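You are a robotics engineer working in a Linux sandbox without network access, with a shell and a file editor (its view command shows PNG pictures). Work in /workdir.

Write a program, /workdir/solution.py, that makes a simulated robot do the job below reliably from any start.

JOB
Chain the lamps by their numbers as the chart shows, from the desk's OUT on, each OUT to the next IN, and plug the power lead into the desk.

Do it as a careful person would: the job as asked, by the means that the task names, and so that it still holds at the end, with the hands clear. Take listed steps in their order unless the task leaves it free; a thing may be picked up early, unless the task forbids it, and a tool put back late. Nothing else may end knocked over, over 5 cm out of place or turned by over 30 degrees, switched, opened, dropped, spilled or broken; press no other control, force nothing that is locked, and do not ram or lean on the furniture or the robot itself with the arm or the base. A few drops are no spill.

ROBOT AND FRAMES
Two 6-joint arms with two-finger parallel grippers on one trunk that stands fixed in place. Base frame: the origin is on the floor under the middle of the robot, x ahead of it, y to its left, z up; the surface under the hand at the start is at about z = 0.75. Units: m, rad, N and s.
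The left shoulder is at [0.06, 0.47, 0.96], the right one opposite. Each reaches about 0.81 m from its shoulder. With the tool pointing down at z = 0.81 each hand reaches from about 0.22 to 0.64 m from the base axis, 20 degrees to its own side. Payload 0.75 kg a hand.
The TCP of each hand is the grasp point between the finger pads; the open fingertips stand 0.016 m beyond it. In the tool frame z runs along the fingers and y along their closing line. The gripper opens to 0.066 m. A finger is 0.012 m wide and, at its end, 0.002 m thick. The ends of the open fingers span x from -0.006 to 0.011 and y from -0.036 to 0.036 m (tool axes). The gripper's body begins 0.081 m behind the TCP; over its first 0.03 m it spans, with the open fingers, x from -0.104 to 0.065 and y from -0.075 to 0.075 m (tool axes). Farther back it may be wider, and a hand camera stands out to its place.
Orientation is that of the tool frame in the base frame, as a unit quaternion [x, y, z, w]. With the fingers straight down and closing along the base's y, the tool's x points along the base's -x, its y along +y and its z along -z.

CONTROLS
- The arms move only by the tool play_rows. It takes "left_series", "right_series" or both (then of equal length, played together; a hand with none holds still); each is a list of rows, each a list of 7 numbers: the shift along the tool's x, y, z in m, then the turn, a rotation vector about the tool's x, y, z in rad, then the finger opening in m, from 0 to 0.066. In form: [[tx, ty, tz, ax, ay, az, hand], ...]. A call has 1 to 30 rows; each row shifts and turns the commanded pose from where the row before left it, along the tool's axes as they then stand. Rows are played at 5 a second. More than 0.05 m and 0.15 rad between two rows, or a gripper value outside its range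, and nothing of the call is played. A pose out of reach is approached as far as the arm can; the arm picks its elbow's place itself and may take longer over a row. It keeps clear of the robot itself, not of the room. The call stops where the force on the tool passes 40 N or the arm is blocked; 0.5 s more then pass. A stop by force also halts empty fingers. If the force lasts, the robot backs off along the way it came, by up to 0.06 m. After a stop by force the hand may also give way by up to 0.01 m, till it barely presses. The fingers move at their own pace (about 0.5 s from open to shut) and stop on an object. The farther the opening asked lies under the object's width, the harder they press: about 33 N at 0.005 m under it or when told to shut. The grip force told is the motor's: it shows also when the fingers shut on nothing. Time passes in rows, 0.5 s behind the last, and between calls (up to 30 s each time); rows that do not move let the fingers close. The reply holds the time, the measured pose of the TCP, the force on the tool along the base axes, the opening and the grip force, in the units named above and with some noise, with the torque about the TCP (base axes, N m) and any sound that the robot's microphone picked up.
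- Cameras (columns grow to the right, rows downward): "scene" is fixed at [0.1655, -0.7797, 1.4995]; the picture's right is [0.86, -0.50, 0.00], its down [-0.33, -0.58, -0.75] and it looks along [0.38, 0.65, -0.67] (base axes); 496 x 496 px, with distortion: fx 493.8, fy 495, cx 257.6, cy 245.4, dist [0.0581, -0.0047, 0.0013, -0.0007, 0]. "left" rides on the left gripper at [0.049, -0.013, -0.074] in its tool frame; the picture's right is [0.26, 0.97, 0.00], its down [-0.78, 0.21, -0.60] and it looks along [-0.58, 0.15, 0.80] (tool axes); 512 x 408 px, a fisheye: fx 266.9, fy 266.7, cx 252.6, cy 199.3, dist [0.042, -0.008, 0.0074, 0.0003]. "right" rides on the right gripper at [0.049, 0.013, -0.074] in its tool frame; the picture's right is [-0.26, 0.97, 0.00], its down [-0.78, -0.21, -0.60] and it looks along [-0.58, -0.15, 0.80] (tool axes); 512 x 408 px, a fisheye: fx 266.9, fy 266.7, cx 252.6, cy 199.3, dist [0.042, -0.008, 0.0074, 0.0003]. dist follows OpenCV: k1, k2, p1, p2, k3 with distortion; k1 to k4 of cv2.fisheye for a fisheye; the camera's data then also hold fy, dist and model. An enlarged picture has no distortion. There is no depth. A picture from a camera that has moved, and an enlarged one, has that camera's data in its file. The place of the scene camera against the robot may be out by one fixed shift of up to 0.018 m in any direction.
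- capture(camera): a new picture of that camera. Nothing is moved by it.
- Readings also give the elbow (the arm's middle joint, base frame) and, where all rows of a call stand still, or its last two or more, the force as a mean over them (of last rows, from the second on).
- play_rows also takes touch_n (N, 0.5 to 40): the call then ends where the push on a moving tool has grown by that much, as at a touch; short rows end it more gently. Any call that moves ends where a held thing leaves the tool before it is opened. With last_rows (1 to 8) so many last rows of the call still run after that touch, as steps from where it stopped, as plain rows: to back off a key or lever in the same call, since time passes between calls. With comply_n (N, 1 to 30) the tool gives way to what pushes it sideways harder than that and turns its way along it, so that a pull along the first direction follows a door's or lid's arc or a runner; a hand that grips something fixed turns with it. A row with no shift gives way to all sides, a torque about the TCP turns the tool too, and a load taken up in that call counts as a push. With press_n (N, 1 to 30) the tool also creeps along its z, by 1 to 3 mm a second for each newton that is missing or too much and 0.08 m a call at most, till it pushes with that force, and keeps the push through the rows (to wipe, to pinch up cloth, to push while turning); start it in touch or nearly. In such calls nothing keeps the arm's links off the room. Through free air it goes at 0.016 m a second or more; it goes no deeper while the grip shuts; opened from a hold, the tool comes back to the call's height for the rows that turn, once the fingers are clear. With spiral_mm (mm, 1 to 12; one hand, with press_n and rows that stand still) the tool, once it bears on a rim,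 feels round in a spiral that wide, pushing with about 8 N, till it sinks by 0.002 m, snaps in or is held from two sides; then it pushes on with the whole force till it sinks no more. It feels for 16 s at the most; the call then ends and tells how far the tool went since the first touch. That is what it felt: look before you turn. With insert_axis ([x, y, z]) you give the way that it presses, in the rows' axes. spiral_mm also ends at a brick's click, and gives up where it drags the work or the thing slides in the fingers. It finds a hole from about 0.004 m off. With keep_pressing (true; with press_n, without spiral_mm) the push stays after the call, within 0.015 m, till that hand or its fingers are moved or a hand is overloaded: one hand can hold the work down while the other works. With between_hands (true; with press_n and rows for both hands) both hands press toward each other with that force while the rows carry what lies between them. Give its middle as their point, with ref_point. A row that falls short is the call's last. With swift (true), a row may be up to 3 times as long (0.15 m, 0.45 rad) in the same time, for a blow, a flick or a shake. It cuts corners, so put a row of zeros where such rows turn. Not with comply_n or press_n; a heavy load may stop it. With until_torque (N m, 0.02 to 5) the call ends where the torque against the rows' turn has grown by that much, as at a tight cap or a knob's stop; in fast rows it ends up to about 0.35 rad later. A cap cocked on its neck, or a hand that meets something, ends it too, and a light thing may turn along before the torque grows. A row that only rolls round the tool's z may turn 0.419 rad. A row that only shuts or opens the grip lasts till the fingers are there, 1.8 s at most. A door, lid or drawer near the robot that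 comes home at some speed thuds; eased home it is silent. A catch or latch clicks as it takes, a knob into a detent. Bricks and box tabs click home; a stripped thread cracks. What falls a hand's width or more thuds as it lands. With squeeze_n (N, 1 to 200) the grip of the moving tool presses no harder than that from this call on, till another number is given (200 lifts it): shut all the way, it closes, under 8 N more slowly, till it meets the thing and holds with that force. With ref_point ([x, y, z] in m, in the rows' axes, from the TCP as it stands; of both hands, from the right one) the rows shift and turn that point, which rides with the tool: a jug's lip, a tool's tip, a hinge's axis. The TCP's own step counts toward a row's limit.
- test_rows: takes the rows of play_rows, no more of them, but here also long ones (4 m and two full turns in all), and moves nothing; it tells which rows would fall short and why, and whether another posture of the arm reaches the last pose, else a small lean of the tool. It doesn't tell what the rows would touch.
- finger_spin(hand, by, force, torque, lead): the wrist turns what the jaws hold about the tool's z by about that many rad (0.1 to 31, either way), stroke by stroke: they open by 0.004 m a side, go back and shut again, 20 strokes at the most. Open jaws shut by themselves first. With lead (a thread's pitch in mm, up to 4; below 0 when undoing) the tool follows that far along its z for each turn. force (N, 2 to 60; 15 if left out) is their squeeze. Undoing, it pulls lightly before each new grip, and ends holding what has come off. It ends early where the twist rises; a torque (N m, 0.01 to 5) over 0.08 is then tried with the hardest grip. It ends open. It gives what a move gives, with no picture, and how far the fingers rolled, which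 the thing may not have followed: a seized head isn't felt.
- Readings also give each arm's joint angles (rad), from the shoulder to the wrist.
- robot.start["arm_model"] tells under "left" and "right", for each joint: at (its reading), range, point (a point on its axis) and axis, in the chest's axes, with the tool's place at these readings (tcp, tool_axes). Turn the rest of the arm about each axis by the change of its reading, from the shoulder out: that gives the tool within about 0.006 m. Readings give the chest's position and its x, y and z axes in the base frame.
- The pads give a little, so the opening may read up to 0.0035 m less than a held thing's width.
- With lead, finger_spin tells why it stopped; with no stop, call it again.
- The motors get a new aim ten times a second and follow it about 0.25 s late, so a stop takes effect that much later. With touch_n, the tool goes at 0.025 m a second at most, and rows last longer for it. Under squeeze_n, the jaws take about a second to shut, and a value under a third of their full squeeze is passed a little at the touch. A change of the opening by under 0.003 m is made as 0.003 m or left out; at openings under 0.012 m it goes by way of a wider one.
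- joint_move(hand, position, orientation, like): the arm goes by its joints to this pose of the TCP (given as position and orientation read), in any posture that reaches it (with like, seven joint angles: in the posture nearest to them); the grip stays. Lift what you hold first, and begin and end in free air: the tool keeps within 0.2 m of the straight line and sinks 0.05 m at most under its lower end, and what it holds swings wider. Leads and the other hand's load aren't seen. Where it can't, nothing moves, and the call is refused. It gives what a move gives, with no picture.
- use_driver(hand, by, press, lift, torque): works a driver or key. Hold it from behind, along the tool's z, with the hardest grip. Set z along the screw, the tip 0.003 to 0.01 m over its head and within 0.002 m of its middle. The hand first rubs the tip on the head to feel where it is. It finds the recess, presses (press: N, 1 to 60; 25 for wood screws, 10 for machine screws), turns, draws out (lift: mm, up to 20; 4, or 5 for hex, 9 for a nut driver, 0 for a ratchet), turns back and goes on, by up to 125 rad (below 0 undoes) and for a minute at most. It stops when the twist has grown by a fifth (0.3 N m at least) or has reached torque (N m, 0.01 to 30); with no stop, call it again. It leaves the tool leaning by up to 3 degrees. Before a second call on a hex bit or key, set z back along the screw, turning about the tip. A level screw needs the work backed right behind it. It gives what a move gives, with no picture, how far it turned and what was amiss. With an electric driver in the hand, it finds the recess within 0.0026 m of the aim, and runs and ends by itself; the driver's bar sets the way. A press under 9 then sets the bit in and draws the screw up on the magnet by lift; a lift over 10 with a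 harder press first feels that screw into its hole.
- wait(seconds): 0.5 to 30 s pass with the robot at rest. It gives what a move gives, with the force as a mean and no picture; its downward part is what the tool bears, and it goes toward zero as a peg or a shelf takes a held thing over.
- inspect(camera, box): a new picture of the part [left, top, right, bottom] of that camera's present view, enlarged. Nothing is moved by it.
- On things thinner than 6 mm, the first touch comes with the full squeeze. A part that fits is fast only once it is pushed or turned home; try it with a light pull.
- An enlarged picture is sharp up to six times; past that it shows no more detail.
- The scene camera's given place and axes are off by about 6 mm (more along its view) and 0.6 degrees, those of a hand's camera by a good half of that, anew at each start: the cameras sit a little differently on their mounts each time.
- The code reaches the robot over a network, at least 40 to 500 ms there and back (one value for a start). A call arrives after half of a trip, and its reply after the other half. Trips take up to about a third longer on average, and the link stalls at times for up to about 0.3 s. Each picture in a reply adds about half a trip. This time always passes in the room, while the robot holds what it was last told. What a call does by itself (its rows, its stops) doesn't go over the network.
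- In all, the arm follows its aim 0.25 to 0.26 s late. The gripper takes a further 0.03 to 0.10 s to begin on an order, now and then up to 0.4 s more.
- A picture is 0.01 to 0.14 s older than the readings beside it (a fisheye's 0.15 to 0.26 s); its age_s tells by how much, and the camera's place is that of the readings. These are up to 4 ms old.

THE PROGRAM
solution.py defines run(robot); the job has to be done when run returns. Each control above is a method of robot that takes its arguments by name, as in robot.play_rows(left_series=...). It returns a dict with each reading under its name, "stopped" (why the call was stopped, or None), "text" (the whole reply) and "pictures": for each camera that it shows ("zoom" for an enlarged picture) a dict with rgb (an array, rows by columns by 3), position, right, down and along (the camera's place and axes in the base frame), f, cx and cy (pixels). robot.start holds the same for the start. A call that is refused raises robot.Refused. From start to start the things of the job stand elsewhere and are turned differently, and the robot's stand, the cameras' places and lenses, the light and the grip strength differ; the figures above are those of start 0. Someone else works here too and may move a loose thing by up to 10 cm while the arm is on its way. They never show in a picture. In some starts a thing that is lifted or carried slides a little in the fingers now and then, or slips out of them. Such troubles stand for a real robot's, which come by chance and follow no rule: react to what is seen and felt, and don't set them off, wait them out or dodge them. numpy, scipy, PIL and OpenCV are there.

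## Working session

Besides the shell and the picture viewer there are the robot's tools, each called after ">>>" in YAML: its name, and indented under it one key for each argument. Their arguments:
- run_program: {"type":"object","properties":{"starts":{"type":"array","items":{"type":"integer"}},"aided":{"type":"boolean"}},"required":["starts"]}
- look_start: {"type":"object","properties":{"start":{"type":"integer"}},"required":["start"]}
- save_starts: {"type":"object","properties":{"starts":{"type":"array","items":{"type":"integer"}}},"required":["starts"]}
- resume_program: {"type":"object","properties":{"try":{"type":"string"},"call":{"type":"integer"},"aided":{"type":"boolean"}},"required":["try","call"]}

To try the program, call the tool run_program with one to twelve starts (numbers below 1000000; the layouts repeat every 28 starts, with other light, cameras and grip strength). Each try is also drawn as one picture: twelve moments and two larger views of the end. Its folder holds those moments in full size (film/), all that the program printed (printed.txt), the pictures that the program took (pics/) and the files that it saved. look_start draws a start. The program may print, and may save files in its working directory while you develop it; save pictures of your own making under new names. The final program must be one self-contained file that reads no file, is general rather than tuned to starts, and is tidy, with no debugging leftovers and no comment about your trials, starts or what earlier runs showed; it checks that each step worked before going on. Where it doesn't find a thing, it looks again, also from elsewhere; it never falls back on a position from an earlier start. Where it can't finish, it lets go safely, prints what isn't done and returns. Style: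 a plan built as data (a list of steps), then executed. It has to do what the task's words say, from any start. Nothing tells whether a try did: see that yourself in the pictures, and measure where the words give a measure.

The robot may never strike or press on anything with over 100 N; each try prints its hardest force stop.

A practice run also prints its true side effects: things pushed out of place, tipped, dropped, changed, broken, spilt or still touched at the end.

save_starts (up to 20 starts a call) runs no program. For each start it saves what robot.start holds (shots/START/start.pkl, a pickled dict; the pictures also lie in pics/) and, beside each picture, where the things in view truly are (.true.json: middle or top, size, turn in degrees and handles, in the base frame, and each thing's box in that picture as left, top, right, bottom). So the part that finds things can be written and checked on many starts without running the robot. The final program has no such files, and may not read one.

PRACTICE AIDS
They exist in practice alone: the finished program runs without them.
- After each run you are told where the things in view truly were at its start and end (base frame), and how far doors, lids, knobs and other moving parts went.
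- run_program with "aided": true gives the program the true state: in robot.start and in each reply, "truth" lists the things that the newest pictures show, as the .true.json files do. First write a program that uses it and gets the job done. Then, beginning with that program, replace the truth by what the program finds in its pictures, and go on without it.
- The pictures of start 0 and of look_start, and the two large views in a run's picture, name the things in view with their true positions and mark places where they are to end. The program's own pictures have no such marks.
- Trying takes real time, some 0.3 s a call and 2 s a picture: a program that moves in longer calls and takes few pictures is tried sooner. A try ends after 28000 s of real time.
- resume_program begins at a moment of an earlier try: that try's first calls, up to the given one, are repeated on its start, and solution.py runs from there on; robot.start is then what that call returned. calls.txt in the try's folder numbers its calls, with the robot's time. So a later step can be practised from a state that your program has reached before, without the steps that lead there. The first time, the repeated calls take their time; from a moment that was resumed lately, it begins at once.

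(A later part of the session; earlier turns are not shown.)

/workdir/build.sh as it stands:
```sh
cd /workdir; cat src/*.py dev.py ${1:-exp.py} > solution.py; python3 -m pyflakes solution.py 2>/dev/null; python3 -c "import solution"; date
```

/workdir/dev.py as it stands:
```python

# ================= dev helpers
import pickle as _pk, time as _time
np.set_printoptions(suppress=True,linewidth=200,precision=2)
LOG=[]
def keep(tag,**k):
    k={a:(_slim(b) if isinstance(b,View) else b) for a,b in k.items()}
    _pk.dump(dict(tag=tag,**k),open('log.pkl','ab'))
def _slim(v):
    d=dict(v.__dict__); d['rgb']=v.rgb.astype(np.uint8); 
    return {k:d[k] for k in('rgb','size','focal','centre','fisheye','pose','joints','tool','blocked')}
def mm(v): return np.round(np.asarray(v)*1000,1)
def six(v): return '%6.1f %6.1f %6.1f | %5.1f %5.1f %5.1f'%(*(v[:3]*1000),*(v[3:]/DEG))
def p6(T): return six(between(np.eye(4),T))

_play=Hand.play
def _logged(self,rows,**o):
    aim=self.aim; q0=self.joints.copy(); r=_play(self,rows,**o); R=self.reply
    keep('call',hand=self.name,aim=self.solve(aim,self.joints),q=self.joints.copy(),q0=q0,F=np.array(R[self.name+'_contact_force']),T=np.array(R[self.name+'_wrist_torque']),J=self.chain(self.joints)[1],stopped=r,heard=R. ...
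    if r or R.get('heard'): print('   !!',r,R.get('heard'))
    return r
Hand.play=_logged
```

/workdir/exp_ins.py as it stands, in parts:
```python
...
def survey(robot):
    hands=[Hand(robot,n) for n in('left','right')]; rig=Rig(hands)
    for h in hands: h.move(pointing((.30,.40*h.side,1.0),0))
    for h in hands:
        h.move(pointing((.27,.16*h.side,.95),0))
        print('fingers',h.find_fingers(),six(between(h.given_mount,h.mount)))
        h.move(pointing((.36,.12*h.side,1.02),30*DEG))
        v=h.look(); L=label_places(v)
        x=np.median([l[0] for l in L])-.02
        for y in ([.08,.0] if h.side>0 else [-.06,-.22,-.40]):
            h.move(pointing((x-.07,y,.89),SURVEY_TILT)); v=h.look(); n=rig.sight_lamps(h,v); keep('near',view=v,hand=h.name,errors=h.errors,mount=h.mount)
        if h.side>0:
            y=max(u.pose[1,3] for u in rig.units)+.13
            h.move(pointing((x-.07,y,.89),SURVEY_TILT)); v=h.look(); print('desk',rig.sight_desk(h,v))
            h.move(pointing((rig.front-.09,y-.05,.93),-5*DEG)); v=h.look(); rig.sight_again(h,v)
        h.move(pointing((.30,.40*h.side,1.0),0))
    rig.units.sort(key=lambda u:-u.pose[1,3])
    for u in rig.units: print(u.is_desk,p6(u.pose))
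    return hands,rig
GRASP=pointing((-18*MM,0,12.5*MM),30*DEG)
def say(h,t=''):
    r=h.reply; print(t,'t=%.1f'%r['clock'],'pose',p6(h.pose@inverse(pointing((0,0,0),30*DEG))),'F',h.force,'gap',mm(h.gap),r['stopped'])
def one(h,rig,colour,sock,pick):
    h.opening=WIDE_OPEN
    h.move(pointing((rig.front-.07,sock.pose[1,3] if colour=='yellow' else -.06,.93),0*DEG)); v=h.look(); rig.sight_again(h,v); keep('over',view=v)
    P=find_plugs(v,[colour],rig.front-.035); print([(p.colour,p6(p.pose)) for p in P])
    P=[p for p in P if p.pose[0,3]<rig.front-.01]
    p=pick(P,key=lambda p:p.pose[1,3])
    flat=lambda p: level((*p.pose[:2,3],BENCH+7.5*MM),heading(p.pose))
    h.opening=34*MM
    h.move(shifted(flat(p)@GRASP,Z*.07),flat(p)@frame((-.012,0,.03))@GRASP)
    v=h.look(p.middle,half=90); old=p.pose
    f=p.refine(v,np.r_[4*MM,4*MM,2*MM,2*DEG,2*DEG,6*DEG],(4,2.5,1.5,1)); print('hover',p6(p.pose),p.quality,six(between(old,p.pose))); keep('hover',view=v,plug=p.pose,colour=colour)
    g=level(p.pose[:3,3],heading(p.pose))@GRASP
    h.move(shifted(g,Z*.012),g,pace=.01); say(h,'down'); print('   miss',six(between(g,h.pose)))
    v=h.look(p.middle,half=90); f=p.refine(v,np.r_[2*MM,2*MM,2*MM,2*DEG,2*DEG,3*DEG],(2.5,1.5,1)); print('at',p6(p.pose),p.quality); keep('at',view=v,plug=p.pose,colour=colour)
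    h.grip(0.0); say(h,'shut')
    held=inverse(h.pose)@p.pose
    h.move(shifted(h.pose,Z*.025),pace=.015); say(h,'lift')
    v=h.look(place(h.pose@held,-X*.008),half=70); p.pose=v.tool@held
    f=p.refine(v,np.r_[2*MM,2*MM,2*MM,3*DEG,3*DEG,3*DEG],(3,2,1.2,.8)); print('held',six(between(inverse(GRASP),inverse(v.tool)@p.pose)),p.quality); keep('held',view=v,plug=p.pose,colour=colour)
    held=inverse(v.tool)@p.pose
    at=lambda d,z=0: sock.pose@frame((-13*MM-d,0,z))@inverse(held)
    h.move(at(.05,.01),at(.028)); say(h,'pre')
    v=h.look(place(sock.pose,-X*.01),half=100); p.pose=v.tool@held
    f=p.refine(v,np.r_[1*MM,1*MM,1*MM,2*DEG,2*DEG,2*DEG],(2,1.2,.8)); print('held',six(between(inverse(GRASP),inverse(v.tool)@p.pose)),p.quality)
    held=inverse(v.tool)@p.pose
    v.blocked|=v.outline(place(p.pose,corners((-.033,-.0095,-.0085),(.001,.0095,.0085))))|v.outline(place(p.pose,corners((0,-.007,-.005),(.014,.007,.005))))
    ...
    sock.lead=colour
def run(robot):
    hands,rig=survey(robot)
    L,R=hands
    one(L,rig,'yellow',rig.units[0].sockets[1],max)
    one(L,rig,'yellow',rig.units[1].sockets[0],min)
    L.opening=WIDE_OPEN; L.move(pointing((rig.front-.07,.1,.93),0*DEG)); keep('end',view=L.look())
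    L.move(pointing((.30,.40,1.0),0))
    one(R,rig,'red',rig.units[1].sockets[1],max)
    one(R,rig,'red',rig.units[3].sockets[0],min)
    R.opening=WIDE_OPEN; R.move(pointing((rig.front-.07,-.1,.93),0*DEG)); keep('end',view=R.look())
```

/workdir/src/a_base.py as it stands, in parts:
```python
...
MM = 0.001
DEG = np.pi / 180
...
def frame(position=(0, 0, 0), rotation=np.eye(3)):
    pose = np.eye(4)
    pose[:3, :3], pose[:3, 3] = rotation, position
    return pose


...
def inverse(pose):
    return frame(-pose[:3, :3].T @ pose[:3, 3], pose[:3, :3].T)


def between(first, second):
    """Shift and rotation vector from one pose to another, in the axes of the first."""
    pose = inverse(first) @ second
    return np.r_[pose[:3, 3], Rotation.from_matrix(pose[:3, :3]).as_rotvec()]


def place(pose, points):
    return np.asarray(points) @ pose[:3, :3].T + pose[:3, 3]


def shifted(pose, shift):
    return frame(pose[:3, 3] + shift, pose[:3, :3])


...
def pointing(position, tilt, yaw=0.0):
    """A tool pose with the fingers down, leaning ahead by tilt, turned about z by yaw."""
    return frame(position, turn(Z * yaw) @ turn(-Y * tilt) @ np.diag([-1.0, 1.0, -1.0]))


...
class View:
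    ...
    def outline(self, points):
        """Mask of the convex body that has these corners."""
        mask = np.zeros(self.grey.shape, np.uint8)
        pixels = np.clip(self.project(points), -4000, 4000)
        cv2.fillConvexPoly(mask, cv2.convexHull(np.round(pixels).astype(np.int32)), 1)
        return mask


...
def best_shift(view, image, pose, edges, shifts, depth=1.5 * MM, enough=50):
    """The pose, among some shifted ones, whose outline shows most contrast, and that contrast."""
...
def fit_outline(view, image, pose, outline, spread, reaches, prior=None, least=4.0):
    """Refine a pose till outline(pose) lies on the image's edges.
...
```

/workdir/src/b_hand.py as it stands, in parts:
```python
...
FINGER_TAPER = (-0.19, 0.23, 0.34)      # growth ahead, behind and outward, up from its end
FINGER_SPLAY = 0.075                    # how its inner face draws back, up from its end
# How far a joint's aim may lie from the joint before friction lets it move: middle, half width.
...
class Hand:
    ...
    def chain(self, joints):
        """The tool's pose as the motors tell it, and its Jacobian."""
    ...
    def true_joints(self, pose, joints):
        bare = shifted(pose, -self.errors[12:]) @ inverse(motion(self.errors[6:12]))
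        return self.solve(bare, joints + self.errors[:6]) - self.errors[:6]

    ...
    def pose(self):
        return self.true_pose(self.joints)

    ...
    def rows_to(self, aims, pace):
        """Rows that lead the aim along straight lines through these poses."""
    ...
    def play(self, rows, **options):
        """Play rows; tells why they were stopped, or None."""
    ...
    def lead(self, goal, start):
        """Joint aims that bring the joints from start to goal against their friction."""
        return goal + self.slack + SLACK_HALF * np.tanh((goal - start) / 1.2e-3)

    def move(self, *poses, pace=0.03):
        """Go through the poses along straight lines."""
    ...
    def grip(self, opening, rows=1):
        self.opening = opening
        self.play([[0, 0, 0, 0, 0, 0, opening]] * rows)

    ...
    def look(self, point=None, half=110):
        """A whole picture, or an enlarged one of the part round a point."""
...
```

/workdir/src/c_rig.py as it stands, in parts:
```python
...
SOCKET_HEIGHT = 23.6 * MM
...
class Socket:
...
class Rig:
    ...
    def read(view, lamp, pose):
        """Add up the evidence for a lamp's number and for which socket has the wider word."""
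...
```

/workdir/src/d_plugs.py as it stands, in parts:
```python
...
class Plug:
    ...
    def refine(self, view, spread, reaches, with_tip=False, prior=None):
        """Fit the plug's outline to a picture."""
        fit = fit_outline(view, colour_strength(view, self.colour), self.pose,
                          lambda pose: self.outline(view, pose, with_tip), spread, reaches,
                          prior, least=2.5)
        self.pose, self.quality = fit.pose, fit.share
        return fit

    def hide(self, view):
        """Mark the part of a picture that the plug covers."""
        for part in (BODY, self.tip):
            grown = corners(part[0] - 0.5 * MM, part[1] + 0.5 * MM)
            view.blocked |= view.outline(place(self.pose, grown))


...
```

```bash
cd /workdir && sed -i 's/^FINGER_SPLAY = 0.075 /FINGER_SPLAY = 0.1   /' src/b_hand.py && python3 - <<'EOF'
s=open('exp_ins.py').read()
a=s.index("    v=h.look(place(h.pose@held,-X*.008),half=70)"); b=s.index("def run(robot):")
new='''    def see_plug(v,held,tip=True):
        B=v.blocked; v.blocked=0*B; p.pose=pr=v.tool@held; sp=np.r_[[2*MM]*3,[2*DEG]*3]
        p.refine(v,sp,(2,1.2)); p.refine(v,sp,(1,.6,.5),tip,pr); v.blocked=B; p.hide(v)
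        return inverse(v.tool)@p.pose
    def see_socket(v,S):
        ed=Socket(None,0).outline(10); ed[:,2]-=SOCKET_HEIGHT
        sh=np.array(list(product([0],*[np.arange(-4,4.1,.5)]*2)))*MM
        r=best_shift(v,v.grey,S,ed,sh,depth=.7*MM)[0]
        g=fit_outline(v,v.grey,r,lambda _:ed,[2*MM]*3+[.3*DEG]*3,(1,.6,.5),prior=S)
        return g
    S=sock.pose
    tipf=frame(X*.011)
    at=lambda d,y=0,z=0: S@frame((d*MM,y*MM,z*MM))@inverse(held@tipf)
    rel=lambda: inverse(S)@h.pose@held@tipf
    h.move(at(-50,0,8),at(-30,-2*h.side,0)); say(h,'pre')
    v=h.look(place(sock.pose,-X*.015),half=90); held=see_plug(v,held); g=see_socket(v,S)
    print('held',six(between(inverse(GRASP),held)),p.quality,'socket',six(between(S,g.pose)),g.share,g.agreeing.sum()); S=g.pose
    keep('pre',view=v,plug=p.pose,unit=S@frame(-sock.centre),colour=colour,offset=sock.offset)
    K=np.array([65,250,350,48,150,15.])
    drift=np.zeros(3)
    def glide(goalpose,force=0,learn=0,back=False):
        start,goal=h.joints,h.true_joints(goalpose,h.joints)
        if force: start=h.true_joints(shifted(goalpose,-S[:3,0]*.01*np.sign(force)),goal)
        J=h.chain(goal)[1]; Fv=S[:3,0]*force; w=np.r_[Fv,np.cross(goalpose[:3,:3]@held[:3,3],Fv)]
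        st=h.play(h.rows_to([shifted(h.chain(h.lead(goal,start)+J.T@w/K)[0],drift)],.005))
        drift[:]+=learn*(goalpose[:3,3]-h.pose[:3,3])
        return st
    rng=np.random.default_rng(int(robot_seed[0])); robot_seed[0]+=1
    for k in range(N_TRIALS+1):
        y,z=rng.uniform(-2.2,2.2,2) if k<N_TRIALS else (0,0)
        t=[]
        for d,l in((-14,.9),(-8,.6),(-4,.5)): glide(at(d,y,z),learn=l); t.append(mm(rel()[:3,3]-np.array([d,y,z])*MM))
        v=h.look(place(sock.pose,-X*.012),half=70); h2=see_plug(v,held); g=see_socket(v,S); r0=rel()[:3,3]
        vis=(inverse(g.pose)@p.pose@tipf)[:3,3]
        R=[]; F=[]
        for d,f in((-1,0),(1,2),(2,6)):
            glide(at(d,y,z),f); R.append(rel()[:3,3]); F.append(h.force)
        v=h.look(place(sock.pose,-X*.012),half=70); h3=see_plug(v,held); g2=see_socket(v,S); vis2=(inverse(g2.pose)@p.pose@tipf)[:3,3]
        keep('trial',want=(y,z),r0=r0,vis=vis,R=R,F=F,vis2=vis2,t=t,hand=h.name,colour=colour,view=v,plug=p.pose,unit=g2.pose@frame(-sock.centre),offset=sock.offset)
        print('%5.1f %5.1f'%(y,z),'err',*t,'vis-kin',mm(vis-r0),'|',*[mm(r) for r in R],mm(vis2),F[-1])
        if k<N_TRIALS:
            r=rel()[:3,3]/MM
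            if r[0]>-.5: glide(at(-2,r[1],r[2]),-4)
            glide(at(-22,0,0)); held=h2
    if rel()[0,3]>-.5*MM:
        for force in (10,15,20,25,30):
            r=rel()[:3,3]/MM
            st=glide(at(r[0]+2,r[1],r[2]),force); print('  push',force,p6(rel()),h.force,h.reply.get('heard'))
            if st or h.reply.get('heard'): break
    v=h.look(place(sock.pose,-X*.01),half=80); see_plug(v,held,False); keep('in',view=v,plug=p.pose,unit=S@frame(-sock.centre),colour=colour,offset=sock.offset)
    h.play(h.rows_to([h.chain(h.joints+h.slack)[0]],.006)); print('  relax',p6(rel()),h.force)
    h.grip(32*MM); print('  open',p6(rel()),h.force)
    h.move(shifted(h.pose,(-.015,0,.04)),pace=.015)
    v=h.look(place(sock.pose,-X*.01),half=100); keep('after',view=v,unit=S@frame(-sock.centre),colour=colour,offset=sock.offset)
    sock.lead=colour
N_TRIALS=10; robot_seed=[0]
def run(robot):
    robot_seed[0]=abs(robot.start['left_position'][0]*1e4)
    hands,rig=survey(robot)
    L,R=hands
    one(L,rig,'yellow',rig.units[0].sockets[1],max)
    L.move(pointing((.30,.40,1.0),0))
    one(R,rig,'orange',rig.units[-1].sockets[0],min)
'''
s=s[:a]+new
s=s.replace("sock.pose[1,3] if colour=='yellow' else -.06","sock.pose[1,3]").replace("rig.front-.07,sock","rig.front-.11,sock").replace("rig.front-.035","rig.front-.01")
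s=s.replace("[-.06,-.22,-.40]","[-.06,-.20,-.33,-.46]").replace("[.08,.0]","[.10,.0]")
open('exp.py','w').write(s)
EOF
sh build.sh
```

```text
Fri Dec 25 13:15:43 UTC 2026
```

>>> run_program:
  starts: [0,1,4,8]

```text
start 0: the program ran to its end; ended at 344 s after 279 calls; force stops 0; side effects: none; picture: runs/014_start0/film.png
truly, at the start (base frame, m): yellow lead middle [0.295, 0.181, 0.753]; yellow plug middle [0.401, 0.199, 0.757], turned -96.0 degrees; yellow plug middle [0.395, 0.143, 0.757], turned -96.0 degrees; red lead middle [0.35, -0.025, 0.753]; red plug middle [0.457, -0.016, 0.757], turned -101.0 degrees; red plug middle [0.447, -0.071, 0.757], turned -101.0 degrees; white lead middle [0.276, -0.152, 0.753]; white plug middle [0.375, -0.113, 0.757], turned -83.0 degrees; white plug middle [0.382, -0.168, 0.757], turned -83.0 degrees; blue lead middle [0.244, -0.232, 0.753]; blue plug middle [0.351, -0.24, 0.757], turned -110.0 degrees; blue plug middle [0.332, -0.293, 0.757], turned -110.0 degrees; orange lead middle [0.303, -0.431, 0.753]; orange plug middle [0.399, -0.384, 0.757], turned -79.0 degrees; orange plug middle [0.41, -0.439, 0.757], turned -79.0 degrees; power lead middle [0.402, 0.298, 0.755]
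truly, at the end (base frame, m): yellow lead middle [0.375, 0.147, 0.758]; yellow plug middle [0.496, 0.156, 0.774], turned -91.0 degrees; yellow plug middle [0.454, 0.114, 0.757], turned -87.0 degrees; red lead middle [0.35, -0.025, 0.753]; red plug middle [0.457, -0.016, 0.757], turned -101.0 degrees; red plug middle [0.447, -0.071, 0.757], turned -101.0 degrees; white lead middle [0.276, -0.152, 0.753]; white plug middle [0.375, -0.113, 0.757], turned -83.0 degrees; white plug middle [0.382, -0.168, 0.757], turned -83.0 degrees; blue lead middle [0.244, -0.232, 0.753]; blue plug middle [0.351, -0.24, 0.757], turned -110.0 degrees; blue plug middle [0.332, -0.293, 0.757], turned -110.0 degrees; orange lead middle [0.303, -0.431, 0.753]; orange plug middle [0.399, -0.384, 0.757], turned -79.0 degrees; orange plug middle [0.41, -0.439, 0.757], turned -79.0 degrees; power lead middle [0.402, 0.298, 0.755]
10.0  -45.6 |  -2.5  -0.9  -0.3 0.19047619047619047 socket    1.0   -0.0    0.7 |  -0.0  -0.0  -0.0 1.0 13
  1.8   1.2 err [14.6  1.  45.6] [9.6 2.2 9.4] [3.  2.1 3.5] vis-kin [-0.2  0.3 -2.3] | [0.4 5.5 3.7] [5.6 5.2 5.5] [11.7  3.1  8.1] [14.1  4.8 10.6] [-5.6 -1.2  1.4]
 -0.2  -1.4 err [3.  2.3 2.4] [ 0.2 -0.8 -0.2] [1.  0.7 0.5] vis-kin [-0.1 -0.4 -1.6] | [ 1.2  0.7 -1.1] [3.9 0.3 0.2] [9.3 1.3 3.5] [10.1  1.2  5.1] [-4.3  0.1  1.3]
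 -1.7   0.7 err [ 1.2  6.4 -0. ] [ 2.1 -0.4  1.4] [1.8 0.7 1.4] vis-kin [0.3 1.8 0.2] | [-0.4 -2.6  0.6] [ 5.  -2.6  3.2] [ 8.8 -3.8  4.8] [ 9.7 -2.7  4.8] [-6.6 -0.5  1.7]
  0.9  -2.0 err [ 0.9  2.7 -0.6] [ 1.5 -0.6  0.5] [1.7 4.7 0.2] vis-kin [ 0.2 -3.   0.4] | [ 0.7  1.5 -1.1] [ 3.6 -0.8 -0.4] [ 9.4 -1.2  3.4] [11.  -2.8  3.9] [-5.3  0.   2. ]
  1.4  -1.7 err [1.2 0.3 0.2] [ 4.8 -4.3  1.7] [1.  4.5 0.4] vis-kin [-0.3 -1.6 -0.6] | [ 0.6  2.5 -1.5] [ 4.3  2.1 -0. ] [8.8 2.8 2.8] [7.9 0.2 2.4] [-5.3  0.1  1.4]
 -2.1  -2.1 err [ 1.2  2.  -0.5] [1.3 0.6 0.5] [ 1.6 -0.4  0.3] vis-kin [-2.3  2.9 -1.9] | [ 1.3 -2.6 -1. ] [ 4.2 -2.7  0.5] [ 8.4 -5.3  2.7] [ 5.9 -4.3  0.5] [-5.6  0.3  2.7]
  0.1   1.5 err [ 0.3  2.6 -1.3] [2.6 9.1 2.5] [0.4 4.9 0.7] vis-kin [-2.   1.5 -2.6] | [ 0.9 -1.6  1.7] [ 4.5 -1.8  3.9] [8.9 1.7 6.3] [ 8.4 -4.4  6.1] [-5.8 -0.8  2. ]
 -0.7   1.6 err [ 1.8 -3.3 -0.4] [ 1.6 -1.   0.3] [0.5 1.3 0.1] vis-kin [0.6 1.6 1.5] | [ 0.7 -2.1  2.5] [ 2.9 -1.6  3. ] [ 8.1 -2.6  5.9] [ 8.7 -2.6  6.4] [-5.2 -0.4  2.1]
 -1.0  -0.6 err [-2.1  4.7 -1.4] [0.2 1.8 0.4] [-1.   8.8 -0. ] vis-kin [-0.7 -5.6  0.1] | [ 3.3 -5.8  0.9] [ 5.  -3.4  0.7] [11.6 -4.9  4.6] [10.7 -2.6  3.6] [-6.2 -0.9  2.4]
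 -0.4   1.0 err [ 1.6  3.2 -0.1] [0.9 5.6 0.7] [ 1.8 -0.9 -0.7] vis-kin [-2.5  0.7 -0.6] | [-1.5 -2.2  0.5] [ 1.7 -2.2  1.7] [ 7.6 -1.4  4.6] [ 5.4 -1.7  2.3] [-5.8 -0.7  1.8]
  0.0   0.0 err [-1.   2.8 -1.5] [1.3 8.  0.9] [-0.4  3.4 -0.4] vis-kin [-1.3 -2.8 -1.9] | [0.1 0.9 0.4] [ 5.  -2.   1.9] [ 8.7 -6.1  4. ] [ 9.9 -6.8  4.9] [-3.2 -1.2  0.7]
  push 10   23.2  -10.8   13.9 |   1.8  -2.8  -0.3 [-4.4  0.2  2.3] None
  push 15   40.2  -16.2   25.4 |   1.6  -3.8  -0.1 [-11.4   0.9   3.7] None
  push 20   61.9  -22.6   43.1 |   1.5  -4.6  -0.1 [-9.8  1.2  0.9] None
  push 25   87.1  -31.5   66.3 |   1.4  -5.8  -0.4 [-8.   0.1  1.3] None
  push 30  113.6  -39.5   92.9 |   1.4  -6.2  -0.4 [-8.6  1.5 -0.8] None
  relax  128.2  -40.5  132.6 |   2.2  -6.4  -1.5 [ 2.3  0.9 -4.6]
  open  128.8  -39.6  133.4 |   2.3  -6.6  -1.4 [ 3.9  1.2 -3.9]

start 1: the program ran to its end; ended at 334 s after 281 calls; force stops 0; side effects: none; picture: runs/014_start1/film.png
truly, at the start (base frame, m): yellow lead middle [0.329, 0.146, 0.753]; yellow plug middle [0.418, 0.205, 0.757], turned -72.0 degrees; yellow plug middle [0.436, 0.152, 0.757], turned -71.0 degrees; red lead middle [0.402, 0.016, 0.753]; red plug middle [0.509, 0.03, 0.757], turned -98.0 degrees; red plug middle [0.501, -0.026, 0.757], turned -98.0 degrees; white lead middle [0.351, -0.142, 0.753]; white plug middle [0.443, -0.088, 0.757], turned -74.0 degrees; white plug middle [0.458, -0.142, 0.757], turned -74.0 degrees; blue lead middle [0.352, -0.242, 0.753]; blue plug middle [0.451, -0.198, 0.757], turned -81.0 degrees; blue plug middle [0.459, -0.253, 0.757], turned -81.0 degrees; orange lead middle [0.32, -0.362, 0.753]; orange plug middle [0.427, -0.349, 0.757], turned -98.0 degrees; orange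 plug middle [0.418, -0.405, 0.757], turned -98.0 degrees; power lead middle [0.447, 0.294, 0.755]
truly, at the end (base frame, m): yellow lead middle [0.413, 0.15, 0.753]; yellow plug middle [0.529, 0.166, 0.757], turned -92.0 degrees; yellow plug middle [0.5, 0.128, 0.757], turned -79.0 degrees; red lead middle [0.402, 0.016, 0.753]; red plug middle [0.509, 0.03, 0.757], turned -98.0 degrees; red plug middle [0.501, -0.026, 0.757], turned -98.0 degrees; white lead middle [0.351, -0.142, 0.753]; white plug middle [0.443, -0.088, 0.757], turned -74.0 degrees; white plug middle [0.458, -0.142, 0.757], turned -74.0 degrees; blue lead middle [0.352, -0.242, 0.753]; blue plug middle [0.451, -0.198, 0.757], turned -81.0 degrees; blue plug middle [0.459, -0.253, 0.757], turned -81.0 degrees; orange lead middle [0.379, -0.428, 0.757]; orange plug middle [0.441, -0.334, 0.757], turned -46.0 degrees; orange plug middle [0.495, -0.432, 0.774], turned -89.0 degrees; power lead middle [0.447, 0.294, 0.755]
10752689 socket    1.5   -0.1    0.8 |  -0.0  -0.1  -0.0 0.9577464788732394 68
 -0.1   1.6 err [-44.5   4.1  11.5] [-7.5  7.9  5. ] [-2.2  3.9  2.9] vis-kin [-0.2  0.4  2.8] | [-2.8  2.   3.1] [-2.7  1.7  2.6] [-2.4  1.9  2.4] [-2.2  2.1  5. ] [-16.3  -0.6   4.9]
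  1.1   2.1 err [-0.6  1.   2.4] [0.2 2.  1.5] [0.8 2.2 1.5] vis-kin [ 0.5 -0.2  0.7] | [-2.4  2.9  2.2] [-2.6  2.6  1.3] [-2.2  2.5  1.2] [-1.9  2.3  1.9] [-16.7   0.2   5.5]
  1.2   1.4 err [ 1.2 -0.7  0.8] [1.1 0.2 1.9] [0.3 0.6 2. ] vis-kin [-0.2 -0.8  0.5] | [-0.7  1.1  2.2] [-0.1  0.9  1. ] [0.3 0.9 1.2] [ 0.7  0.2 -0.2] [-11.5   0.2  -1.8]
  0.4  -1.2 err [ 0.9 -0.4  1.5] [1.6 0.5 1.8] [0.4 1.3 2.3] vis-kin [ 0.  -0.1 -0.4] | [-0.3  0.9  0.8] [0.5 0.3 0.9] [1.5 0.4 1.1] [ 1.7 -0.1 -0.4] [-12.1  -0.4   1.6]
 -0.6   0.5 err [-0.2 -1.3 -0.6] [2.  0.3 3. ] [0.4 0.7 2.9] vis-kin [-0.1 -0.8  0.7] | [-0.9  1.1  2.5] [-0.4  0.3  0.9] [0.3 0.2 0.8] [ 0.3 -0.4  0.1] [-9.   0.4  1.1]
 -1.8  -1.9 err [1.3 1.4 1.8] [0.7 1.6 1.5] [0.6 1.5 1.6] vis-kin [-0.2 -0.3 -0.5] | [-0.8 -0.4 -0.1] [-0.9 -0.4 -1.3] [ 1.2  0.4 -0. ] [ 1.  -0.3 -0.5] [-11.5   1.3   1.1]
  0.7   0.0 err [-1.  -4.   0.3] [2.3 0.7 3.2] [1.3 1.2 2.5] vis-kin [-0.2 -0.5  1.4] | [-1.7  2.4  0.6] [-1.8  2.1 -0.3] [-1.8  2.1 -0.6] [-2.8  2.3  1.3] [-13.5  -0.2   4.1]
 -2.2   1.8 err [1.2 0.8 1.7] [1.3 0.7 1.6] [1.3 1.6 1.8] vis-kin [ 0.2 -0.3  0.4] | [-1.5 -0.5  2.9] [-0.7 -0.1  2. ] [0.1 0.  1. ] [ 0.  -0.5  0.2] [-10.8   1.    0.5]
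 -0.3  -1.9 err [1.  0.2 2.2] [0.9 0.8 1.4] [0.2 1.7 1.4] vis-kin [-0.7 -0.5 -0.1] | [-0.5  0.7 -0.1] [1.5 0.4 0.5] [3.8 0.4 0.3] [ 4.2 -0.2 -1.1] [-9.1 -0.6  1.1]
  0.8  -0.6 err [0.1 0.8 1.1] [1.7 1.7 2.2] [1.3 0.9 2.4] vis-kin [0.5 0.  0.6] | [-0.4  0.7  1.5] [ 0.6 -0.   0.7] [ 1.5 -0.3  0.6] [ 1.5 -0.2 -0.7] [-8.9  0.   1.2]
  0.0   0.0 err [ 1.4 -3.3  1.3] [1.7 0.1 2. ] [1.  0.7 0.8] vis-kin [-1.6 -0.   0.5] | [-0.3  1.   0.7] [1.  0.5 0.5] [1.8 0.1 0.6] [ 1.9 -0.2 -0.8] [-7.6 -0.1  0. ]
  push 10    2.8   -0.0    1.0 |   1.1  -3.4  -0.3 [-12.4   0.1  -0.2] None
  push 15    4.7   -0.5    2.2 |   1.4  -3.5  -0.4 [-13.2  -0.4  -2.8] None
  push 20    5.4   -0.4    2.8 |   1.4  -3.4   0.1 [-16.5   0.6  -5.7] None
  push 25    6.9   -0.7    3.9 |   1.2  -3.5  -0.1 [-20.4   0.2  -5.7] None
   !! None snap
  push 30   12.5   -1.0    8.0 |   1.4  -4.1   0.0 [-18.5   0.8  -4.8] snap
  relax  -36.9    1.4   12.4 |   1.4  -7.2  -1.8 [ 13.9  -1.3 -12.3]
  open  -35.8    8.7   18.5 |   2.1  -7.7  -1.0 [ 6.   0.6 -4.8]

start 4: the program ran to its end; ended at 347 s after 280 calls; force stops 0; side effects: none; picture: runs/014_start4/film.png
truly, at the start (base frame, m): yellow lead middle [0.396, 0.225, 0.753]; yellow plug middle [0.502, 0.236, 0.757], turned -99.0 degrees; yellow plug middle [0.493, 0.18, 0.757], turned -99.0 degrees; red lead middle [0.388, 0.085, 0.753]; red plug middle [0.495, 0.075, 0.757], turned -110.0 degrees; red plug middle [0.475, 0.022, 0.757], turned -110.0 degrees; white lead middle [0.382, -0.078, 0.753]; white plug middle [0.488, -0.093, 0.757], turned -113.0 degrees; white plug middle [0.466, -0.144, 0.757], turned -113.0 degrees; blue lead middle [0.409, -0.214, 0.753]; blue plug middle [0.515, -0.195, 0.757], turned -94.0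 degrees; blue plug middle [0.51, -0.25, 0.757], turned -94.0 degrees; orange lead middle [0.353, -0.299, 0.753]; orange plug middle [0.458, -0.321, 0.757], turned -117.0 degrees; orange plug middle [0.433, -0.371, 0.757], turned -117.0 degrees; power lead middle [0.452, 0.352, 0.755]
truly, at the end (base frame, m): yellow lead middle [0.427, 0.192, 0.758]; yellow plug middle [0.546, 0.206, 0.774], turned -90.0 degrees; yellow plug middle [0.508, 0.174, 0.757], turned -75.0 degrees; red lead middle [0.388, 0.085, 0.753]; red plug middle [0.495, 0.075, 0.757], turned -110.0 degrees; red plug middle [0.475, 0.022, 0.757], turned -110.0 degrees; white lead middle [0.382, -0.078, 0.753]; white plug middle [0.488, -0.093, 0.757], turned -113.0 degrees; white plug middle [0.466, -0.144, 0.757], turned -113.0 degrees; blue lead middle [0.409, -0.214, 0.753]; blue plug middle [0.515, -0.195, 0.757], turned -94.0 degrees; blue plug middle [0.51, -0.25, 0.757], turned -94.0 degrees; orange lead middle [0.405, -0.391, 0.753]; orange plug middle [0.473, -0.314, 0.757], turned -67.0 degrees; orange plug middle [0.527, -0.388, 0.757], turned -77.0 degrees; power lead middle [0.452, 0.352, 0.755]
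  -0.0 0.9857142857142858 69
 -1.3   0.5 err [-3.2  3.2 -1.4] [-0.1  0.3 -0.6] [-0.1  0.6 -0.2] vis-kin [-3.9  0.9  1.8] | [-1.3  0.4  0. ] [ 2.7 -1.1  0.7] [ 3.1 -1.5  0.3] [ 1.9 -1.1  0.9] [-7.9 -1.4  2.9]
 -2.1   0.5 err [-0.1  0.4 -0.4] [-0.5  2.6 -0.7] [0.3 1.3 0.4] vis-kin [-2.2  0.4  1.3] | [-0.8 -0.8  0.6] [0.9 0.1 0.1] [1.4 0.1 0.1] [ 0.1 -0.1  0.1] [-9.  -1.5  2. ]
 -1.0  -2.0 err [-0.1  1.6 -0.7] [-0.5  1.4 -0.1] [-1.5  0.1 -0.2] vis-kin [-1.3  0.1  0.1] | [-1.6 -0.8 -1.7] [-1.3 -0.7 -2. ] [-0.9 -0.3 -2.8] [-1.8 -0.7 -2.1] [-18.2  -1.    8.8]
  1.9  -1.3 err [ 0.7 -1.7 -0.6] [-0.  -0.3 -0.3] [-0.7  0.7  0.7] vis-kin [-0.8 -0.1  0.4] | [-1.7  3.7 -1.6] [-1.7  3.8 -2.7] [-0.8  4.2 -3. ] [-1.8  3.3 -2.4] [-15.3  -1.1   5.4]
  0.1  -0.3 err [0.4 0.3 1.2] [ 0.8  0.7 -0.3] [-0.8  1.7 -0.4] vis-kin [-1.7 -1.9 -0.6] | [-1.3  0.2 -1.1] [ 1.6  1.5 -0.4] [2.7 1.5 0.1] [ 1.1 -0.4 -0.4] [-6.9  1.4  2.7]
  0.9   0.2 err [-0.7 -0.9 -0.9] [-0.4  0.8 -0.1] [-0.3  1.1 -0.4] vis-kin [-1.6 -1.6 -0.4] | [-0.2  1.8  0.5] [1.7 1.4 0.4] [2.9 1.6 0.4] [ 1.9 -0.3 -0.2] [-6.6  1.2  1.1]
 -2.0  -1.6 err [ 0.9 -1.9  0. ] [-0.3  0.2 -0.4] [-0.3  1.9 -1.1] vis-kin [-2.2 -1.5 -0.3] | [-0.7 -2.6 -2. ] [-0.1 -2.4 -2. ] [-0.  -2.3 -2.1] [-2.1 -4.1 -2.5] [-11.9  -0.8   5.3]
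 -1.3   0.3 err [0.2 0.9 0.6] [0.3 1.3 0.2] [-0.4 -0.4 -0.2] vis-kin [-2.2 -1.8 -0.4] | [-0.9 -1.   0.8] [-0.  -1.2  0.8] [ 0.3 -1.2  0.5] [-2.4 -2.9  0.3] [-14.9  -0.9   4.8]
  0.2  -1.3 err [0.  0.4 0.5] [-1.   0.3 -0.3] [-0.   0.8 -0.8] vis-kin [-2.4 -1.9 -0.2] | [-0.9  0.6 -1.5] [-0.1 -0.2 -2. ] [ 0.1 -0.1 -2.2] [-2.2 -1.8 -2.4] [-17.4  -1.5   6.7]
 -2.0  -0.7 err [ 0.5  0.2 -0.3] [-0.2  0.5 -0.8] [-0.3  0.3 -0.2] vis-kin [-2.  -1.7 -0.4] | [-1.5 -2.   0.1] [-0.1 -2.5 -0.7] [-0.1 -2.6 -0.9] [-1.7 -4.5 -1.4] [-13.1  -0.3   4.2]
  0.0   0.0 err [ 0.5 -0.7 -0.1] [-0.7  0.2  0.1] [-1.2  1.2  0.2] vis-kin [-2.3 -1.7 -0.1] | [-2.   0.9  0.3] [ 0.4 -0.7 -0.3] [ 0.6 -0.7 -0.5] [-2.1 -2.6 -0.8] [-13.6   0.1   3.7]
  push 10    1.0   -0.8   -0.4 |   0.6   0.5   0.4 [-16.3  -0.4   4. ] None
  push 15    6.6   -0.6    2.8 |   0.9  -0.1   0.1 [-14.9  -0.7   3. ] None
  push 20   10.8   -0.4    5.6 |   1.0   0.1   0.1 [-20.8  -0.5   2.6] None
  push 25   12.6   -4.3    6.2 |   0.8   0.4  -0.3 [-26.   -3.3   1.2] None
  push 30   14.6   -9.4    6.4 |   0.4   0.4   0.1 [-31.2  -1.9   0.8] None
  relax   11.6   -8.3    4.3 |   1.2   0.9  -0.2 [ 5.2  1.2 -3.2]
  open   10.1   -7.5    3.2 |   1.2   1.2  -0.1 [-2.  -0.5 -1.5]

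start 8: the program ran to its end; ended at 303 s after 279 calls; force stops 0; side effects: none; picture: runs/014_start8/film.png
truly, at the start (base frame, m): yellow lead middle [0.35, 0.067, 0.753]; yellow plug middle [0.444, 0.119, 0.757], turned -76.0 degrees; yellow plug middle [0.457, 0.064, 0.757], turned -76.0 degrees; red lead middle [0.393, -0.066, 0.753]; red plug middle [0.467, 0.012, 0.757], turned -59.0 degrees; red plug middle [0.496, -0.036, 0.757], turned -59.0 degrees; white lead middle [0.4, -0.162, 0.753]; white plug middle [0.492, -0.107, 0.757], turned -74.0 degrees; white plug middle [0.507, -0.161, 0.757], turned -74.0 degrees; blue lead middle [0.389, -0.312, 0.753]; blue plug middle [0.481, -0.257, 0.757], turned -74.0 degrees; blue plug middle [0.496, -0.311, 0.757], turned -74.0 degrees; orange lead middle [0.314, -0.443, 0.753]; orange plug middle [0.398, -0.376, 0.757], turned -67.0 degrees; orange plug middle [0.42, -0.428, 0.757], turned -67.0 degrees; power lead middle [0.44, 0.296, 0.755]
truly, at the end (base frame, m): yellow lead middle [0.417, 0.154, 0.757]; yellow plug middle [0.546, 0.164, 0.774], turned -89.0 degrees; yellow plug middle [0.465, 0.059, 0.757], turned -126.0 degrees; red lead middle [0.393, -0.066, 0.753]; red plug middle [0.467, 0.012, 0.757], turned -59.0 degrees; red plug middle [0.496, -0.036, 0.757], turned -59.0 degrees; white lead middle [0.4, -0.162, 0.753]; white plug middle [0.492, -0.107, 0.757], turned -74.0 degrees; white plug middle [0.507, -0.161, 0.757], turned -74.0 degrees; blue lead middle [0.389, -0.312, 0.753]; blue plug middle [0.481, -0.257, 0.757], turned -74.0 degrees; blue plug middle [0.496, -0.311, 0.757], turned -74.0 degrees; orange lead middle [0.392, -0.455, 0.753]; orange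 plug middle [0.413, -0.351, 0.757], turned -51.0 degrees; orange plug middle [0.523, -0.432, 0.757], turned -67.0 degrees; power lead middle [0.44, 0.296, 0.755]
 -0.7   3.6 0.2247191011235955 socket    2.2    1.5    0.8 |  -0.0  -0.1   0.0 0.9807692307692307 51
 -1.3  -1.9 err [4.7 7.3 3.1] [-3.2  8.1 -0.1] [7.2 8.4 6.3] vis-kin [ 1.1 -4.1 -0.8] | [0.3 1.9 1.8] [-1.4 -1.4 -1. ] [ 9.2 -0.4  6.2] [11.5  1.3  5.9] [-7.4  0.6  0.9]
 -1.1   2.1 err [-0.2 -0.6  1.4] [-1.   1.9 -0.1] [0.3 1.  2.2] vis-kin [0.1 3.1 0.3] | [-5.5  3.   0.9] [12.4  2.4 12.5] [12.5  2.5 12.4] [10.9  1.2 13. ] [-10.7   0.8   4.1]
  2.1   0.6 err [10.2  5.8  7.4] [6.8 3.5 7. ] [-3.8 -4.1 -1.6] vis-kin [-0.7  0.6 -2.6] | [-9.5 -0.8 -2.5] [-8.1 -0.5 -1.9] [-3.  -2.6  0.8] [-2.2  2.4  0.2] [-4.5 -0.2  3.3]
  1.1  -0.4 err [-8.2 -9.5  0.7] [-0.9 -2.3  2.8] [0.1 1.3 2.4] vis-kin [ 1.   0.2 -2.1] | [-1.5  3.   2.2] [4.3 2.3 3.8] [5.8 0.  4.8] [6.4 2.7 1.7] [-4.3 -0.1  1.5]
  0.7  -1.7 err [11.6  8.3  9.3] [7.9 7.7 7.7] [3.8 3.5 4.1] vis-kin [-0.3 -0.8 -1.4] | [-5.7 -6.4 -3.7] [1.6 0.7 2.6] [-0.4 -9.8 -0.5] [-1.1 -8.3 -3.3] [-5.3 -0.5  2.7]
 -0.8  -1.6 err [-8.2 -5.9 -0.9] [ 4.6 11.1  9.3] [-3.6 -0.9 -1.3] vis-kin [-0.8 -4.1 -4. ] | [-4.3 -3.4 -1.6] [-7.5  0.5 -4. ] [-2.2 -1.3 -0.5] [-1.9  1.8 -4.6] [-5.  -0.6  3.4]
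 -0.1   1.5 err [-5.6 -5.3  0. ] [ 5.3 15.   9.7] [-3.3  1.9  0.2] vis-kin [-4.1 -4.1 -2.6] | [-4.   0.1  0.7] [-3.9  0.3  0.6] [0.3 0.4 3.2] [-1.   2.9 -1.2] [-4.7 -0.9  3.6]
  1.4   1.6 err [-3.9 -0.5 -1.7] [-2.4  1.5  1.4] [-0.2  1.9  3.5] vis-kin [-2.2  0.5 -3. ] | [-1.   3.5  5.2] [0.9 5.4 4.9] [0.5 5.8 4.5] [0.4 3.6 2.5] [-3.4 -1.4  2.4]
  1.1   1.8 err [ 6.5 12.  10.3] [-3.9 -0.8 -3.1] [-4.4 -3.  -2.1] vis-kin [-0.3 -4.8 -4.3] | [-6.3  0.1 -0.1] [-1.2 -0.2  2.7] [2.5 0.  5.1] [3.4 2.2 4.2] [-6.5  0.1  3.7]
 -0.5  -0.3 err [ 4.8  3.6 -1.1] [ 8.6 13.3 10.9] [7.3 8.6 5.8] vis-kin [-1.  -0.2 -2.3] | [-4.8 -3.6 -1.4] [5.5 2.8 4.5] [8.6 2.3 6.7] [8.8 2.1 7.4] [-5.5 -0.2  3.4]
  0.0   0.0 err [-8.6 -2.3 -6.2] [ 9.8  6.7 11. ] [7.8 7.3 7.6] vis-kin [-2.4  0.8 -2.6] | [5.1 6.  8.8] [4.8 2.7 6.6] [9.6 2.8 9.4] [8.7 2.2 7.1] [-4.  -0.7  2.7]
  push 10   12.3    2.6   10.4 |   8.4  -4.7   2.2 [-7.8  0.7  1.6] None
  push 15   13.1    2.8   11.4 |   8.8  -4.9   1.8 [-19.5  -1.1   4.7] None
  push 20   13.2    3.2   11.5 |   8.9  -4.7   2.1 [-23.4  -1.2   6.3] None
  push 25   15.8   -4.7   13.3 |   8.9  -5.2   1.7 [-26.2  -2.4   5.8] None
  push 30   17.2   -7.9   14.2 |   8.8  -4.9   2.5 [-33.8  -1.7   5.8] None
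  relax   21.9   -2.2   22.9 |  13.8  -8.0   2.5 [-11.1  -3.2   2.9]
  open   23.6    8.4   26.0 |  14.7  -8.3   3.8 [-1.8  0.4 -1.2]
```

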